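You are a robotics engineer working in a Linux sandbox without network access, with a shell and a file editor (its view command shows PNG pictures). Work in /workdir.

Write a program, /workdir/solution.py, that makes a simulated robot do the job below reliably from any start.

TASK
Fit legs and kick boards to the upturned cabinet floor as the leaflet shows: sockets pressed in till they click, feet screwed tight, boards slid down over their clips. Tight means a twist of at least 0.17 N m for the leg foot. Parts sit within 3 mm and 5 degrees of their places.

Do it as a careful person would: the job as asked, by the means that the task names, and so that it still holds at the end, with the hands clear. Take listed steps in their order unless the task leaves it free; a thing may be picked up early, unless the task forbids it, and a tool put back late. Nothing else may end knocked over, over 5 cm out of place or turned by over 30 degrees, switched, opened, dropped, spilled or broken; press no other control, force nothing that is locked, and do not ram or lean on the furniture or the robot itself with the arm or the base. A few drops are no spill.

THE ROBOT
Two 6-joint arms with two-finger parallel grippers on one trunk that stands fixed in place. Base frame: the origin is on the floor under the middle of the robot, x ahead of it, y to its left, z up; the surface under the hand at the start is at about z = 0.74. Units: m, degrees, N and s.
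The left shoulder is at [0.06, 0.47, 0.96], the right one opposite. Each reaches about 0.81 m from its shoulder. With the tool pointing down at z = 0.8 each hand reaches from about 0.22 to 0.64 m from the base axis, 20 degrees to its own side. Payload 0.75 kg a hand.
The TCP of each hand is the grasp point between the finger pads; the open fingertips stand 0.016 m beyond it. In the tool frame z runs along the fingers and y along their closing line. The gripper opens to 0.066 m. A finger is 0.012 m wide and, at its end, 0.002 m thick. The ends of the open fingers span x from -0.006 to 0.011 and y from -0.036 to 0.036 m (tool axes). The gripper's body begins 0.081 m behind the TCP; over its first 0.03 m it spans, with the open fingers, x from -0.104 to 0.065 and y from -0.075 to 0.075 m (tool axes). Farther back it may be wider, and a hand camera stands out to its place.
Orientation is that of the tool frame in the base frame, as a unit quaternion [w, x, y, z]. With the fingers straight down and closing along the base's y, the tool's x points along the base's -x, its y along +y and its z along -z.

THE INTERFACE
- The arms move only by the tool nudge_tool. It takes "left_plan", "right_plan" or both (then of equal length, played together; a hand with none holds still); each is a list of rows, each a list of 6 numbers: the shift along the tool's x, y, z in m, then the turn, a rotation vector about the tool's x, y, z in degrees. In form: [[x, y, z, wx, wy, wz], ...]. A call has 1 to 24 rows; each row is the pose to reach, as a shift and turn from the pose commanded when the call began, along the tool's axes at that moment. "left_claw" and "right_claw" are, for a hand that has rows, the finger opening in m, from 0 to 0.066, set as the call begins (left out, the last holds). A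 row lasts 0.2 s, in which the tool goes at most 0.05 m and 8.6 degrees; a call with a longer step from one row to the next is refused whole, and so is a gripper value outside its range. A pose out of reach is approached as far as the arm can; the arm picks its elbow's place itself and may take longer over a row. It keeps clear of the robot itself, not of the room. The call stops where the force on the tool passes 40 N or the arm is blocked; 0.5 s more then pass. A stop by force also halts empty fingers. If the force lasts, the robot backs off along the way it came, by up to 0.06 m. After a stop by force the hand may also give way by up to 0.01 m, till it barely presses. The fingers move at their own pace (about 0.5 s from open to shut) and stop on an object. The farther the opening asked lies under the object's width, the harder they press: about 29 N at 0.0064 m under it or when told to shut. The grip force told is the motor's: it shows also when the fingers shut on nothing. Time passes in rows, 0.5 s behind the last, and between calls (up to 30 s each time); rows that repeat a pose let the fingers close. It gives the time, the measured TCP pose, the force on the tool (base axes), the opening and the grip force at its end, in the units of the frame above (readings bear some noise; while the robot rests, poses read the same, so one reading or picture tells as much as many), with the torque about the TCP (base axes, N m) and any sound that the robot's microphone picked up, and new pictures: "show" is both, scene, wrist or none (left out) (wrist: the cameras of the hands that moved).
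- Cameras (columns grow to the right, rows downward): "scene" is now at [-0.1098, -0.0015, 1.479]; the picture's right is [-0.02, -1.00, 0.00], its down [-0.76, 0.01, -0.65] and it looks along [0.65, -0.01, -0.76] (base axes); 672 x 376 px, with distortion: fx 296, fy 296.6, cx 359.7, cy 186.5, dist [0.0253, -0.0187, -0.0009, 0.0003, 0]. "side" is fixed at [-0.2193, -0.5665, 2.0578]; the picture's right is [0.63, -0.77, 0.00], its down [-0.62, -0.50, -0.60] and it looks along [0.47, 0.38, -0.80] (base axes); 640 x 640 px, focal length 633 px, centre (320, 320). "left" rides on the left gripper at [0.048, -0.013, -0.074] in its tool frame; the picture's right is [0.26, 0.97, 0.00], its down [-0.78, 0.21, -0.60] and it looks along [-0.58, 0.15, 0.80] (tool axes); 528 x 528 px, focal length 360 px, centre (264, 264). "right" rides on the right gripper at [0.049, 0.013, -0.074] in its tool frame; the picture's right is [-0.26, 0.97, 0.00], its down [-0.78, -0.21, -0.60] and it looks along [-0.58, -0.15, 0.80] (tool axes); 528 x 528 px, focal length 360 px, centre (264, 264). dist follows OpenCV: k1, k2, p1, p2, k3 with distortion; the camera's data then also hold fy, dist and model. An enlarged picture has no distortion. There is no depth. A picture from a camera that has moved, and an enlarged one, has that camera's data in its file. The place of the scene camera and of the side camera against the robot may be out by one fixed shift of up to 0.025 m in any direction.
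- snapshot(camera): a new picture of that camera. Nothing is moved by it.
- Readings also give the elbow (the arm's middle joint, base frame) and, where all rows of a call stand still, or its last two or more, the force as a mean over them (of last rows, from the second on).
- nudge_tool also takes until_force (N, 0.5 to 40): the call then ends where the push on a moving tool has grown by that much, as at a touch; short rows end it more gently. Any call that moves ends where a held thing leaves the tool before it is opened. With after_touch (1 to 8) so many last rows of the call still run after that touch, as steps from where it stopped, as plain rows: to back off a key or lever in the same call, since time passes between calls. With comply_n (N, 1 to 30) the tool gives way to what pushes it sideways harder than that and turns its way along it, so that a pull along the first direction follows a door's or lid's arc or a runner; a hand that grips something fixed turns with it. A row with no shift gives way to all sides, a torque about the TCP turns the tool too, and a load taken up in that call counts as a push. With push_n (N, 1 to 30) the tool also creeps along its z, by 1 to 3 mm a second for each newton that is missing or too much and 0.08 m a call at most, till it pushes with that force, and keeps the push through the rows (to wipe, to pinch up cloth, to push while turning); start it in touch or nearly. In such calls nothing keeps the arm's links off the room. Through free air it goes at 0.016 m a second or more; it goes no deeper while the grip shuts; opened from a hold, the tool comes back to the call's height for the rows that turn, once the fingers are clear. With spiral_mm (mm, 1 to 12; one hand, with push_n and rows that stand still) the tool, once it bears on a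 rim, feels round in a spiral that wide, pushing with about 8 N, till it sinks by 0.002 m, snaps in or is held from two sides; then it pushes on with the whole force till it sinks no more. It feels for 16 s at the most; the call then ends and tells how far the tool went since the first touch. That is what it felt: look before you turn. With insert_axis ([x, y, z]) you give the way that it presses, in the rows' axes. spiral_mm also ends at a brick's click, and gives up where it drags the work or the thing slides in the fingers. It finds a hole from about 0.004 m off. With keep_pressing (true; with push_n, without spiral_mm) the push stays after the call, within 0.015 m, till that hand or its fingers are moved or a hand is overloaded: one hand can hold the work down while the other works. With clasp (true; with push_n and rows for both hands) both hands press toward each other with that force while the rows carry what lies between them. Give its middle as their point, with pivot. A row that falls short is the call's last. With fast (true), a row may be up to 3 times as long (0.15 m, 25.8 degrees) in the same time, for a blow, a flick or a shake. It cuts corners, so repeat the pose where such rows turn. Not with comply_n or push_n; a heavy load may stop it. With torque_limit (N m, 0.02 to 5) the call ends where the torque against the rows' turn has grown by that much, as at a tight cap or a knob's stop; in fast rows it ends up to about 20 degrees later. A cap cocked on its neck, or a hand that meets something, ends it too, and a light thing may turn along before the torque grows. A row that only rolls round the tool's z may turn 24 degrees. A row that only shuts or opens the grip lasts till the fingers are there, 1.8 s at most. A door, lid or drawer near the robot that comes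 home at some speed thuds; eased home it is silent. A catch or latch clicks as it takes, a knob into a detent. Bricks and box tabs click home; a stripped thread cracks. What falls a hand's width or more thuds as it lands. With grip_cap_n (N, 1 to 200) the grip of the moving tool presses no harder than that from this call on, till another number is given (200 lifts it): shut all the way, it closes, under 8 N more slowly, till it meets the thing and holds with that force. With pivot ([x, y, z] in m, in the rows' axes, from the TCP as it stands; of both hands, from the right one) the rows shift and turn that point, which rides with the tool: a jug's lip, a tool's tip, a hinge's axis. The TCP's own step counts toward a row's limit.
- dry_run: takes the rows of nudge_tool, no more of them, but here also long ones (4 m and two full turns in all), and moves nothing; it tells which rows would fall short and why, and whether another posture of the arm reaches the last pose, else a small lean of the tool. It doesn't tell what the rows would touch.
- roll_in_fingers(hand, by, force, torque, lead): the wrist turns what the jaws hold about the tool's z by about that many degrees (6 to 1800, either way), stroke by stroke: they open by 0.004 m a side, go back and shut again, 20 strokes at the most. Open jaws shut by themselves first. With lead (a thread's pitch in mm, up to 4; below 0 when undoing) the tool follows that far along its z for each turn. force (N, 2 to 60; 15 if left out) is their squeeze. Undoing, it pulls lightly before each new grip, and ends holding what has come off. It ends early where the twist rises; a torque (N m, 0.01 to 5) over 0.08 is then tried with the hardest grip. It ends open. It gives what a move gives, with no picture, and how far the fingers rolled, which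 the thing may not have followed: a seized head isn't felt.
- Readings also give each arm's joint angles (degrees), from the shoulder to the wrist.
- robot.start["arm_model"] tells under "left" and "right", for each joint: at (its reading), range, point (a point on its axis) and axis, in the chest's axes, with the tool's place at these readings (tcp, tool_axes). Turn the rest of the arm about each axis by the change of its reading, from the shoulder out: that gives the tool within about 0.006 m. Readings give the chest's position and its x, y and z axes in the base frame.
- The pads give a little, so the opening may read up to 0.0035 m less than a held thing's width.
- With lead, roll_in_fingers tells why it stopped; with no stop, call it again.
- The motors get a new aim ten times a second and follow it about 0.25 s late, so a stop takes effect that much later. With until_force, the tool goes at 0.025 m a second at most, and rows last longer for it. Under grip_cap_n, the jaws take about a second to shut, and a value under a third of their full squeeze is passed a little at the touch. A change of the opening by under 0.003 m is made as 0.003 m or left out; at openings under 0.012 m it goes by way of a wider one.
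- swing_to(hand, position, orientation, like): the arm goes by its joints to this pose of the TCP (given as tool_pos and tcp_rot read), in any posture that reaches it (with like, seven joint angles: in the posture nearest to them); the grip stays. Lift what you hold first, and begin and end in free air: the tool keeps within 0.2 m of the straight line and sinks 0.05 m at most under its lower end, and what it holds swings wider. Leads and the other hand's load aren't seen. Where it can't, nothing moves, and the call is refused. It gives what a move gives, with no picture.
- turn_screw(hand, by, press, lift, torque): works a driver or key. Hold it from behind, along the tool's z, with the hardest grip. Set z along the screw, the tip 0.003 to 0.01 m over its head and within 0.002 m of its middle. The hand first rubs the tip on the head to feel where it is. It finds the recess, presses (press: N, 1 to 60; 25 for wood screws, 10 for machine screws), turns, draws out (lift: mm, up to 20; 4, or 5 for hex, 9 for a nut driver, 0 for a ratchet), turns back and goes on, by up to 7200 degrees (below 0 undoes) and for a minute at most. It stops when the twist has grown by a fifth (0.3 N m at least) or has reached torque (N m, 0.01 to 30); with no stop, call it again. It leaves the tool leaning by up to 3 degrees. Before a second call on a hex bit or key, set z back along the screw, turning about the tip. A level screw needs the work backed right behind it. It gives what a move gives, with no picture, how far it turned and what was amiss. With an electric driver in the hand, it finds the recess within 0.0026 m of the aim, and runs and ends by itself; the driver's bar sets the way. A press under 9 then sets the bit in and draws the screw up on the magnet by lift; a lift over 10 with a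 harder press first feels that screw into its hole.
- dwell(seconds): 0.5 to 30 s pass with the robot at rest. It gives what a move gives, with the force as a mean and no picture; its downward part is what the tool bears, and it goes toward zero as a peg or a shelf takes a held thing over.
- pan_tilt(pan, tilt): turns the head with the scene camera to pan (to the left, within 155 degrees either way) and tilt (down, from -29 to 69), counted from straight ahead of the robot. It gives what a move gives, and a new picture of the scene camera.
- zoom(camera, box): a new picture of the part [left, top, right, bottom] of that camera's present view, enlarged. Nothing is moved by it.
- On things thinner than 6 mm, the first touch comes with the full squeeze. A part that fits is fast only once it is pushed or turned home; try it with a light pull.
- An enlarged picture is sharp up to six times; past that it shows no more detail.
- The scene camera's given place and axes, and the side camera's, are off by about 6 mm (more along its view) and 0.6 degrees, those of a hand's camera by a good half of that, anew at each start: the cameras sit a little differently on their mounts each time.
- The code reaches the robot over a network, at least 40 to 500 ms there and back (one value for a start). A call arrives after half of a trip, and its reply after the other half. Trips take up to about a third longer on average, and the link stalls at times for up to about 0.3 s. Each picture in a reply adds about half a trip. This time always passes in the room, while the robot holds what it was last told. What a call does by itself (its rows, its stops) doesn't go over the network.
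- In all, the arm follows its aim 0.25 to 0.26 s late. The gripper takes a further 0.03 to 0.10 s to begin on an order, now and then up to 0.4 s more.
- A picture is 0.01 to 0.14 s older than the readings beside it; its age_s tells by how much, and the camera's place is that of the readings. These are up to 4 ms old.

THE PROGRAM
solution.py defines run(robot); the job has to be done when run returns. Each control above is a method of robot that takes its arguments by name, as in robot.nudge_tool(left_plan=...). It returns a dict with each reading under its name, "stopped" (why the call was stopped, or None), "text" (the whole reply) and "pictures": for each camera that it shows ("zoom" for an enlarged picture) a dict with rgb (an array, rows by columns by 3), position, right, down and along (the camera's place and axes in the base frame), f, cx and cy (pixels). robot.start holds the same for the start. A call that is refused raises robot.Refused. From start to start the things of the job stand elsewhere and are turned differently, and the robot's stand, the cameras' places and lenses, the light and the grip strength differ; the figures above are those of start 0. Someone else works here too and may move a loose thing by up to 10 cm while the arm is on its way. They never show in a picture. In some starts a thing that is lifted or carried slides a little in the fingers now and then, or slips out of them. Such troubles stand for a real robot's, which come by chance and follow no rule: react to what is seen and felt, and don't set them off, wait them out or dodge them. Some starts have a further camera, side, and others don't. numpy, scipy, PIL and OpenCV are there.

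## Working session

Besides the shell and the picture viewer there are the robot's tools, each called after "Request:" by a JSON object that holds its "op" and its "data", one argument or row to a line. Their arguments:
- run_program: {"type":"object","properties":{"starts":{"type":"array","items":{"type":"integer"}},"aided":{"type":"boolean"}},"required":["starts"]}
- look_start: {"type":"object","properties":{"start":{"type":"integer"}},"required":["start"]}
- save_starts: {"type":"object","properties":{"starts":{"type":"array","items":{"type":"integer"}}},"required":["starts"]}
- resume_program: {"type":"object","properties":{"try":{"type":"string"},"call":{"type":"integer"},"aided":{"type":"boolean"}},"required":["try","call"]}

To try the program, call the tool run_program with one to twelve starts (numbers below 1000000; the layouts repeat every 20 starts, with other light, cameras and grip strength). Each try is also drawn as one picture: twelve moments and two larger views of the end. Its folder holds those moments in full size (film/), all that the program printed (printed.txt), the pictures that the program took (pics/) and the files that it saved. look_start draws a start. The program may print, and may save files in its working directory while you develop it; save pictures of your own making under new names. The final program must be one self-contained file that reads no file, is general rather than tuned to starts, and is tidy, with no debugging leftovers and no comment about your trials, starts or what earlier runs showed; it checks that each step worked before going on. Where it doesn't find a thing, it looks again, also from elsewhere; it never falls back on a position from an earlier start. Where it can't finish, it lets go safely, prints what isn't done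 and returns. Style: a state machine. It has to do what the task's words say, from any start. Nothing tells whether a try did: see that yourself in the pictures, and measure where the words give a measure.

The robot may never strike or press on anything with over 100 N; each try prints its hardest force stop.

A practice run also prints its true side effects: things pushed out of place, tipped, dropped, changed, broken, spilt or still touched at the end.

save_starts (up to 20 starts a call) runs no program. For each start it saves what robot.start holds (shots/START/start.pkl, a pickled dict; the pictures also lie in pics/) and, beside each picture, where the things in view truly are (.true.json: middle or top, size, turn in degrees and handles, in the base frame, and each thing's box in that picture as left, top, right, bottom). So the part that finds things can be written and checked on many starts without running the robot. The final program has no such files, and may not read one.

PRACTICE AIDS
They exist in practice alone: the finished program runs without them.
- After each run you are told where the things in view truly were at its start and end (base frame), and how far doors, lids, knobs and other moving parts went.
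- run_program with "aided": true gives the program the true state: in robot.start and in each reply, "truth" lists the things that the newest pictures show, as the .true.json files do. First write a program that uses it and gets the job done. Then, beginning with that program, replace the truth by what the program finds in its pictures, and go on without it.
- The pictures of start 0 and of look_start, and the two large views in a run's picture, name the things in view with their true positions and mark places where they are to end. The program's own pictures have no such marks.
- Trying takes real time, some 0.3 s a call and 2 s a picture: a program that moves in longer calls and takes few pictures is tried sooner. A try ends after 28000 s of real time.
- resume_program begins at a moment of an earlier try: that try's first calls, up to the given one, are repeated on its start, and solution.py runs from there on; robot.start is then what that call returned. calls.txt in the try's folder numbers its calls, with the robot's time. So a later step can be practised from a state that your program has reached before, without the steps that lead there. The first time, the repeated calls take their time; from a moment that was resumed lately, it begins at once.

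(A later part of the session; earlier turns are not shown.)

```bash
cd /workdir && ls && wc -l src/*
```

```text
bore.py
build.py
cal0.py
cal1.py
cal2.py
cal3.py
cal4.py
cal5.py
carve.py
col.py
det.py
dev_rec.py
dims.py
dv.py
exp1.py
exp10.py
exp11.py
exp12.py
exp13.py
exp14.py
exp15.py
exp16.py
exp17.py
exp2.py
exp3.py
exp4.py
exp5.py
exp6.py
exp7.py
exp8.py
exp9.py
explib.py
fixdims.py
ih.py
ih2.py
lg.py
lib.py
par.sh
pics
plan.py
reach.py
runs
shots
show.py
solution.py
src
srv0.py
srv1.py
srv2.py
start0
stiff.py
tmp
tools.py
tq.py
xlib.py
zb.py
zd.py
   112 src/p1_base.py
   169 src/p2_shapes.py
   246 src/p3_vision.py
   205 src/p4_arm.py
   126 src/p5_calib.py
   412 src/p6_things.py
   307 src/p7_plan.py
   414 src/p8_skills.py
   186 src/p9_job.py
  2177 total
```

```bash
cd /workdir && cat build.py dev_rec.py
```

```text
"""python3 build.py                     -> solution.py (final)
   python3 build.py dev [exp.py] [runs/X/sNNNN.pkl] -> with recorder, extra files, a state to resume from
   python3 build.py lib                 -> lib.py (for offline work)"""
import base64, glob, sys
text = '\n\n'.join(open(f).read().strip('\n') + '\n' for f in sorted(glob.glob('/workdir/src/p*.py')))
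dev = '\n\n' + open('/workdir/dev_rec.py').read()
open('/workdir/lib.py', 'w').write(text + dev)
if sys.argv[1:] != ['lib']:
    if sys.argv[1:]:
        text += dev
    for f in sys.argv[2:]:
        text += '\n\n' + (open(f).read() if f.endswith('.py') else f'RESUME = {base64.b64encode(open(f, "rb").read())!r}\n')
    compile(text, 'solution.py', 'exec')
    open('/workdir/solution.py', 'w').write(text)
import pickle as _pk, time as _tm, traceback as _tb, base64 as _b64, sys as _sys, builtins as _bi
np.set_printoptions(precision=2, suppress=True, linewidth=170)
KINDS = {k.name: k for k in PARTS + (STRIPS, RACKS, PANELS, CARDS)}
SEATS = [s for step in STEPS for s in step]
SHAPES = {id(k.shape): k.name for k in KINDS.values()}
RESUME = None
R = None
class Recorder:
    def __init__(s, robot, first=0):
        global R; R = s
        s._r = robot; s.start = robot.start; s.Refused = robot.Refused; s.log = []; s.n = first; s.t0 = _tm.time(); s.out = open('o.txt', 'w'); s.hands = []; s.time = 0; s.spent = 0; s.fits = []; s.stroke = None
    def __getattr__(s, name):
        f = getattr(s._r, name)
        def call(**k):
            t = _tm.time(); r = f(**k); s.n += 1; s.time = r.get('time_s', s.time); s.spent += _tm.time() - t
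            s.log.append(dict(n=s.n, name=name, args=k, reply={a: b for a, b in r.items() if a not in ('pictures', 'text')}, aims=[h.aim for h in s.hands]))
            if r.get('heard') or r.get('stopped'): s.say('   !!', name, r.get('heard'), r.get('stopped'))
            return r
        return call
    def say(s, *a):
        _bi.print(f'[{s.n}]', *a, file=s.out, flush=True)
    def save(s, **more):
        _pk.dump(dict(log=s.log, **more), open('log.pkl', 'wb'))
def mmdeg(T): return pose_step(T) * np.repeat([1e3, 1 / DEG], 3)
def base_diff(a, b): return np.r_[(b[:3, 3] - a[:3, 3]) * 1e3, pose_step(b @ inverse(a))[3:] / DEG]
def extra(r): return [l for l in r['text'].split('\n') if not l.startswith(('left_', 'right_', 'chest', 'head', 'time', 'left joints', 'right joints'))]
def pack_things(things): return [(t.kind.name, t.frame, SEATS.index(t.seat) if t.seat else None, t.score) for t in things]
def unpack_things(rows): return [Thing(KINDS[n], f, None if s is None else SEATS[s], c) for n, f, s, c in rows]
def pack(job):
    w = job.world
    hands = [dict({k: v for k, v in h.__dict__.items() if k not in ('robot', 'world', 'load', 'lens')}, load=w.things.index(h.load) if h.load in w.things else None,
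                  lens={k: v for k, v in h.lens.items() if k != 'rgb'}) for h in job.hands]
    v = job.head.whole
    return dict(n=R.n, hands=hands, things=pack_things(w.things), bench=w.bench, head=(job.head.correction, v.frame, v.focal, v.centre), seat=SEATS.index(job.seat) if job.seat else None)
def unpack(d, robot):
    class Fake: start = None
    real = Hand.__init__; Hand.__init__ = lambda *a: None
    job = Job(robot); Hand.__init__ = real
    things = unpack_things(d['things']); w = job.world = World(things[0].frame); w.things += things[1:]; w.bench = d['bench']
    for h, s in zip(job.hands, d['hands']):
        h.__dict__.update(s); h.robot, h.world, h.load = robot, w, None if s['load'] is None else w.things[s['load']]
        h.lens = dict(h.lens, rgb=np.zeros((528, 528, 3), np.uint8))
    job.head = Head.__new__(Head); c, f, focal, centre = d['head']; job.head.robot, job.head.correction = robot, c
    job.head.whole = View(dict(rgb=np.zeros((376, 672, 3), np.uint8), f=focal, cx=centre[0] + .5, cy=centre[1] + .5), f)
    job.seat = None if d['seat'] is None else SEATS[d['seat']]
    return job
def pack_view(v):
    return dict(png=cv2.imencode('.png', v.rgb)[1], frame=v.frame, f=v.focal, cx=v.centre[0] + .5, cy=v.centre[1] + .5, **getattr(v, 'meta', {}))
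def wrap(owner, name, before=None, after=None):
    real = getattr(owner, name, None)
    if real is None: return
    def call(*a, **k):
        if before: before(*a, **k)
        r = real(*a, **k)
        if after: after(r, *a, **k)
        return r
    setattr(owner, name, call)
def instrument():
    real_fit, count = fit_shape, itertools.count()
    def fit(shape, frame, views, free=LEVEL, blurs=(2.0, 1.0, 0.5, 0.3), others=(), *a, **k):
        r = real_fit(shape, frame, views, free, blurs, others, *a, **k); who = _sys._getframe(1).f_code.co_name
        if who not in ('candidates', 'review'):
            _pk.dump(dict(who=who, kind=SHAPES[id(shape)], start=frame, found=r[0], share=r[1], free=free, views=[pack_view(v) for v in views],
                          others=[(SHAPES[id(s)], f, m) for s, f, m in others]), open(f'f{R.n:04d}_{next(count)}.pkl', 'wb'))
            R.share = r[1]; R.fits = getattr(R, 'fits', []) + [f'{r[1]:.2f}']
        return r
    globals()['fit_shape'] = fit
    globals()['print'] = lambda *a: (R.say('>>>', *a), _bi.print(*a))
    def shares(): s = ' '.join(getattr(R, 'fits', [])); R.fits = []; return s
    def meta(v, h, *a, **k): v.meta = dict(tool=h.tool, gap=h.opening)
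    wrap(Arm, 'look', after=meta)
    def keep_overview(v, *a, **k): _pk.dump(pack_view(v), open(f'ov{R.n:04d}.pkl', 'wb'))
    wrap(Head, 'overview', after=keep_overview)
    def state(job, *a, **k): _pk.dump(pack(job), open(f's{R.n:04d}.pkl', 'wb'))
    def chosen(r, job):
        p = job.pick
        if r == job.fetch: R.say(f'== {job.seat.kind.name} #{SEATS.index(job.seat)} {p.arm.side} at', (p.thing.middle * 1e3).round(), f'tilt {tilt_of(p.thing.frame @ p.approach):.0f} cost {p.cost:.1f} t={R.time:.0f} real={_tm.time() - R.t0:.0f}/{R.spent:.0f}')
    wrap(Job, 'choose', state, chosen); wrap(Job, 'deliver', state)
    def seen0(h, t): R.was = t.frame
    wrap(Hand, 'sight', seen0, lambda r, h, t: R.say('  seen', base_diff(R.was, t.frame)[[0, 1, 2, 5]], shares()))
    def hold0(h, *a, **k): R.was = h.hold
    wrap(Hand, 'measure_load', hold0, lambda r, h, *a, **k: R.say('  in hand', base_diff(R.was, h.hold), f'gap {h.opening * 1e3:.1f}', shares()))
    wrap(Hand, 'take', lambda *a: setattr(R, 'entry', None))
    def seat1(e, h, seat, twin): R.entry = e; R.say('  entry', base_diff(raised(h.world.floor @ seat.frame @ twin, seat.depth), e @ h.hold)[[0, 1, 2, 5]], shares(), f'tilt {tilt_of(e):.0f}', (h.solve(e) / DEG).round())
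    wrap(Hand, 'survey_seat', after=seat1)
    def stroke0(h, tool, heights, way=-1, force=0.0, *a, **k): R.stroke = (getattr(R, 'entry', tool) if h.load and getattr(R, 'entry', None) is not None else tool, heights[-1], force if h.load else -1)
    wrap(Hand, 'stroke', stroke0)
    def sent(r, h, *a, **k):
        if R.stroke:
            tool, height, force = R.stroke
            R.say(f'    to {height * 1e3:.1f} F{force:.0f}:' if force >= 0 else '    free', (h.offset(tool) * np.repeat([1e3, 1 / DEG], 3)).round(1), h.force.round())
        R.stroke = None
    wrap(Arm, 'send', after=sent)
    def rev0(f): R.was = list(f.world.things)
    wrap(Finder, 'review', rev0, lambda r, f: r and R.say('  GONE', [(t.kind.name, (t.middle[:2] * 1e3).round().tolist(), round(t.score, 2)) for t in R.was if t not in f.world.things]))
    wrap(Finder, 'complete', rev0, lambda r, f: R.say('  NEW', [(t.kind.name[:6], *(t.middle[:2] * 1e3).round().astype(int).tolist(), round(float(t.score), 2), 'up' if t.kind.upright(t.frame) else 'LYING') for t in f.world.things if t not in R.was and (len(R.was) > 1 or t.score < .5)], 'missing', [k.name for k in PARTS if f.world.missing(k)]))
    wrap(World, 'move_floor', lambda w, f: R.say('  floor', base_diff(w.floor, f)[[0, 1, 5]], shares()))
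def begin(robot):
    d = _pk.loads(_b64.b64decode(RESUME)) if RESUME else None
    robot = Recorder(robot, d['n'] if d else 0); instrument()
    job = unpack(d, robot) if d else Job(robot); robot.hands = job.hands
    return robot, job
def resume_state(job):
    hand = next((h for h in job.hands if h.load), None)
    if not hand: return job.choose
    job.routes = Routes(job.world, job.hands, job.seat); grip = inverse(hand.hold); r = job.routes
    k = np.abs(r.twins[:, None] @ r.grips - grip).sum((2, 3)).min(0).argmin()
    job.pick = Pick(0, hand.load, hand, grip, grip, k, hand.width, hand.width + .01)
    return job.deliver
def main(robot, job):
    job.run(resume_state(job) if RESUME else None)
def run(robot):
    robot, job = begin(robot)
    try: main(robot, job)
    except Exception: robot.say(_tb.format_exc()); _bi.print(_tb.format_exc()[-300:])
    robot.say(f'END t={robot.time:.0f} real={_tm.time() - robot.t0:.0f}/{robot.spent:.0f}'); robot.save(last=pack(job) if job.world else None)
```

```bash
cd /workdir && cat src/p1_base.py src/p2_shapes.py
```

```text
"""Fit legs, kick boards and corner trim to an upturned cabinet floor.

The floor's hole pattern calibrates the head camera and both arms. Every part is
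then found, measured again from the hand, gripped, measured in the fingers, set
in its place and checked. Poses are 4x4 matrices in the base frame; lengths are
in metres and angles in radians unless a name or a helper says otherwise.
"""
import collections
import contextlib
import copy
import functools
import itertools
from dataclasses import dataclass

import cv2
import numpy as np
from scipy.optimize import least_squares
from scipy.spatial import ConvexHull
from scipy.spatial.transform import Rotation

MM = 1e-3
DEG = np.pi / 180
BENCH_Z = 0.74
UP = np.array([0.0, 0.0, 1.0])


# ---------------------------------------------------------------- poses

def pose(position=(0, 0, 0), rotation=None):
    out = np.eye(4)
    out[:3, 3] = position
    if rotation is not None:
        out[:3, :3] = rotation
    return out


def shift(x=0.0, y=0.0, z=0.0):
    return pose((x, y, z))


def axis_turn(axis, angle):
    """Rotation matrices about a coordinate axis, for one angle or an array."""
    angle = np.asarray(angle, float)
    i, j = (axis + 1) % 3, (axis + 2) % 3
    out = np.zeros(angle.shape + (3, 3))
    out[..., axis, axis] = 1
    out[..., i, i] = out[..., j, j] = np.cos(angle)
    out[..., j, i] = np.sin(angle)
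    out[..., i, j] = -out[..., j, i]
    return out


def turn(axis, degrees):
    return pose(rotation=axis_turn("xyz".index(axis), degrees * DEG))


def inverse(frame):
    out = np.zeros_like(frame)
    back = np.swapaxes(frame[..., :3, :3], -1, -2)
    out[..., :3, :3] = back
    out[..., :3, 3] = -(back @ frame[..., :3, 3:])[..., 0]
    out[..., 3, 3] = 1
    return out


def apply(frame, points):
    return points @ np.swapaxes(frame[..., :3, :3], -1, -2) + frame[..., None, :3, 3]


def step_pose(step):
    """The pose for a shift and a rotation vector."""
    return pose(step[:3], cv2.Rodrigues(np.asarray(step[3:], float))[0])


def pose_step(frame):
    """The shift and the rotation vector of a pose."""
    return np.concatenate([frame[..., :3, 3], Rotation.from_matrix(frame[..., :3, :3]).as_rotvec()], -1)


def gap(a, b):
    """Distance and angle between two poses."""
    step = pose_step(inverse(a) @ b)
    return np.linalg.norm(step[:3]), np.linalg.norm(step[3:])


def blend(a, b, share):
    return a @ step_pose(pose_step(inverse(a) @ b) * share)


def raised(frames, height):
    out = np.array(frames)
    out[..., 2, 3] += height
    return out


def heading(frame):
    return np.arctan2(frame[1, 0], frame[0, 0])


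def unit(vectors):
    return vectors / np.maximum(np.linalg.norm(vectors, axis=-1, keepdims=True), 1e-12)


def quaternion_pose(position, wxyz):
    return pose(position, Rotation.from_quat(np.roll(wxyz, -1)).as_matrix())


TOOL_DOWN = turn("y", 180)


class Trouble(Exception):
    """A step did not work out."""
# ---------------------------------------------------------------- shapes

class Hulls:
    """Convex solids, each kept as its bounding planes."""

    def __init__(self, clouds):
        self.clouds = [np.asarray(cloud, float) for cloud in clouds]
        planes = [np.unique(ConvexHull(cloud).equations.round(8), axis=0) for cloud in self.clouds]
        self.firsts = np.cumsum([0] + [len(one) for one in planes[:-1]])
        planes = np.concatenate(planes)
        self.normals, self.levels = planes[:, :3].T, planes[:, 3]
        self.corners = np.concatenate(self.clouds)
        self.low, self.high = self.corners.min(0), self.corners.max(0)
        self.middle = (self.low + self.high) / 2
        self.radius = np.linalg.norm(self.corners - self.middle, axis=1).max()

    def distance(self, points):
        """A lower bound of each point's distance; negative inside."""
        return np.maximum.reduceat(points @ self.normals + self.levels, self.firsts, -1).min(-1)

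    def hides(self, points, eye, margin=0.0):
        """Whether a solid, grown by the margin, lies between each point and the eye."""
        heights = points @ self.normals + self.levels - margin
        rates = (eye - points) @ self.normals
        rates[abs(rates) < 1e-12] = 1e-12
        shares = -heights / rates
        enter = np.maximum.reduceat(np.where(rates < 0, shares, 0), self.firsts, -1)
        leave = np.minimum.reduceat(np.where(rates > 0, shares, 1), self.firsts, -1)
        return (np.maximum(enter, 0) < np.minimum(leave, 1)).any(-1)


@dataclass
class Prism:
    """An upright prism over a counter-clockwise outline."""
    outline: np.ndarray
    bottom: float
    top: float
    round: bool = False

    def corners(self):
        return np.array([[x, y, z] for x, y in self.outline for z in (self.bottom, self.top)])

    def edges(self, spacing):
        """Rows of a point on an edge, the two faces' normals, and whether the edge is smooth."""
        following = np.roll(self.outline, -1, 0)
        normals = unit(np.c_[(following - self.outline)[:, ::-1] * [1, -1], np.zeros(len(following))])
        rows = []
        for k, (one, other) in enumerate(zip(self.outline, following)):
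            rows += [np.r_[point, normals[k], sign * UP, 0]
                     for sign, z in ((-1, self.bottom), (1, self.top))
                     for point in along(np.r_[one, z], np.r_[other, z], spacing)]
            rows += [np.r_[point, normals[k - 1], normals[k], self.round]
                     for point in along(np.r_[one, self.bottom], np.r_[one, self.top], spacing)]
        return np.array(rows)


def along(one, other, spacing):
    count = max(1, round(np.linalg.norm(other - one) / spacing))
    return one + (other - one) * (np.arange(count)[:, None] + 0.5) / count


def box(x, y, z):
    """A box from its spans in millimetres; a single number spans both ways."""
    (x0, x1), (y0, y1), (z0, z1) = (np.sort(span if np.ndim(span) else (-span, span)) * MM for span in (x, y, z))
    return Prism(np.array([[x0, y0], [x1, y0], [x1, y1], [x0, y1]]), z0, z1)


def rod(radius, z, x=0.0, y=0.0, sides=16):
    angles = np.arange(sides) * 2 * np.pi / sides
    radius = radius * 2 / (1 + np.cos(np.pi / sides))
    return Prism((np.c_[np.cos(angles), np.sin(angles)] * radius + [x, y]) * MM, z[0] * MM, z[1] * MM, True)


def tube(inner, outer, z):
    return [box(*spans, z) for sign in (-1, 1)
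            for spans in (((sign * inner, sign * outer), outer), (outer, (sign * inner, sign * outer)))]


class Shape(Hulls):
    """A rigid thing made of prisms, with the edges by which it is seen; a ring below its top is a bore's bottom."""

    def __init__(self, prisms, fillet=0.0, rings=(), spacing=2.0):
        super().__init__([prism.corners() for prism in prisms])
        self.spacing = spacing
        rows = np.concatenate([prism.edges(spacing * MM) for prism in prisms])
        point, one, other = rows[:, :3], rows[:, 3:6], rows[:, 6:9]
        beside, across, beyond = (self.distance(point + 0.05 * MM * unit(way)) < 0
                                  for way in (one - other, other - one, one + other))
        smooth = rows[:, 9] > 0
        convex = ~beyond & (smooth | ~beside & ~across)
        concave = beyond & (beside != across) & ~smooth
        rows[concave & beside, 3:6] *= -1
        rows[concave & across, 6:9] *= -1
        rows = np.c_[rows, convex, convex * ~smooth * fillet * MM, np.zeros(len(rows))][convex | concave]
        for radius, x, y, z in rings:
            angles = np.linspace(0, 2 * np.pi, max(16, round(2 * np.pi * radius / spacing)), endpoint=False)
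            spokes = np.c_[np.cos(angles), np.sin(angles), np.zeros(len(angles))]
            rows = np.r_[rows, [np.r_[(radius * spoke + [x, y, z]) * MM, UP, unit(UP + 0.01 * spoke), 0, 0, 0, self.high[2] - z * MM]
                                for spoke in spokes]]
        _, kept = np.unique(rows[:, :3].round(5), axis=0, return_index=True)
        rows = rows[np.sort(kept)]
        self.points, self.faces = rows[:, :3], rows[:, 3:9].reshape(-1, 2, 3)
        self.smooth, self.convex, self.fillets = rows[:, 9] > 0, rows[:, 10] > 0, rows[:, 11:12]
        self.depths = rows[:, 12]
        self.tangents = unit(np.cross(self.faces[:, 0], self.faces[:, 1]))

    def outline(self, eye):
        """The edge points seen from an eye, with their outward directions and how much each counts."""
        sight = unit(eye - self.points)
        facing = (self.faces @ sight[..., None])[..., 0]
        contour = (facing.prod(1) < 0) & self.convex
        outward = self.faces.sum(1)
        sideways = np.cross(self.tangents, sight)
        trust = np.minimum(1.5 * np.linalg.norm(sideways, axis=1), 1) * np.where(contour, 1.0, 0.5)
        sideways = unit(sideways) * np.sign((sideways * outward).sum(1, keepdims=True))
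        seen = contour | ((facing.min(1) > 0.12) & ~self.smooth)
        mouths = self.points + sight * self.depths[:, None] / np.maximum(sight[:, 2:], 1e-3)
        seen &= (self.depths < MM) | ((mouths[:, :2] ** 2).sum(1) < 0.9 * (self.points[:, :2] ** 2).sum(1))
        seen[seen] = ~self.hides(mouths[seen] + 0.1 * MM * outward[seen], eye)
        points = self.points + self.fillets * (np.where(contour[:, None], sideways, unit(outward)) - outward)
        return np.flatnonzero(seen), points[seen], sideways[seen], trust[seen]


def finger(side, opening):
    """The corners of a finger's blade and of its root, in the tool's frame."""
    sections = np.array([[16, 1, 4, 0, 2.5], [-3, -6, 11, 1, 7], [-30, -18, 19, 3, 19], [-54, -27, 27, 5, 26],
                         [-62, -27, 27, 5, 28], [-82, -24, 24, 4, 33]]) * MM
    corners = np.array([[[x, side * (opening / 2 + y), z] for x in spans[:2] for y in spans[2:]]
                        for z, *spans in sections])
    return [corners[:4].reshape(-1, 3), corners[3:].reshape(-1, 3)]


@functools.cache
def fingers(opening):
    return Hulls(finger(1, opening) + finger(-1, opening))


def hand_body(side):
    return [part.corners() for part in (box(28, 76, (-106, -79)), box((26, 64), (2 * side, -25 * side), (-99, -75)),
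                                        box((-118, -40), 27, (-142, -101)), box((-42, 30), 30, (-215, -90)))]


FLOOR_Z = BENCH_Z + 18 * MM
CORNERS = np.array([[-1, 1, 0], [-1, -1, 0], [1, -1, 0], [1, 1, 0]])
LEGS = CORNERS * [65 * MM, 85 * MM, 0]
HOLES = (LEGS[:, None] + CORNERS * 16 * MM).reshape(-1, 3)


def board(length, rails):
    strips = [box((x + side * inner, x + side * 13.4), y, (0, 90))
              for x in rails for side in (-1, 1) for inner, y in ((10.8, (0, 4.2)), (4.9, (4.2, 6.7)))]
    return Shape([box(length / 2, (-16, 0), (0, 90))] + strips, 0.4, spacing=2.5)


SOCKET = Shape([box(26.7, 26.7, (11, 16))] + tube(15.15, 20.3, (16, 39.9))
               + [rod(3.5, (0, 11), 16 * x, 16 * y, 8) for x, y, _ in CORNERS], 0.8)
POST = Shape([box(14.7, 14.7, (0, 79.9))], 0.75, [(11.4, 0, 0, 79.9), (11.4, 0, 0, 50.1)])
CLIP = Shape(tube(15.4, 18.7, (0, 13.9)) + [box((18.7, 32.1), 4, (3, 11)), box((32.1, 34.6), 9.9, (0, 13.9))], 0.7, spacing=1.5)
FOOT = Shape([rod(10, (0, 26)), rod(23.9, (26, 38))], 0.5, [(18.0, 0, 0, 38)])
LONG_BOARD = board(270, (-70, 100))
SHORT_BOARD = board(215, (-72.5, 57.5))
TRIM = Shape([box((-10.6, 7.6), (-10.6, 7.6), (0, 90))]
             + [box(*spans[::way], (0, 90)) for way in (1, -1)
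                for spans in (((-10.6, -8.7), (7.6, 17.2)), ((8.7, 10.6), (7.6, 17.2)))], 0.2)

PANEL = Shape([box((-155, 115), 150, (-18, 0))], 0.5, [(4.1, x / MM, y / MM, 0) for x, y, _ in HOLES], 4.0)
STRIP = Shape([box(150, 26.5, (0, 22))], 0.5, [(11.5, 78 * k, 0, 22) for k in (-1.5, -0.5, 0.5, 1.5)], 4.0)
RACK = Shape([box(40, 65, (0, 8))] + [box(40, y, (8, 35)) for y in ((-65, -46.5), 29.5, (46.5, 65))], 0.5, spacing=4.0)
CARD = Shape([box((0, 2), 210, (0, 290))], spacing=6.0)
```

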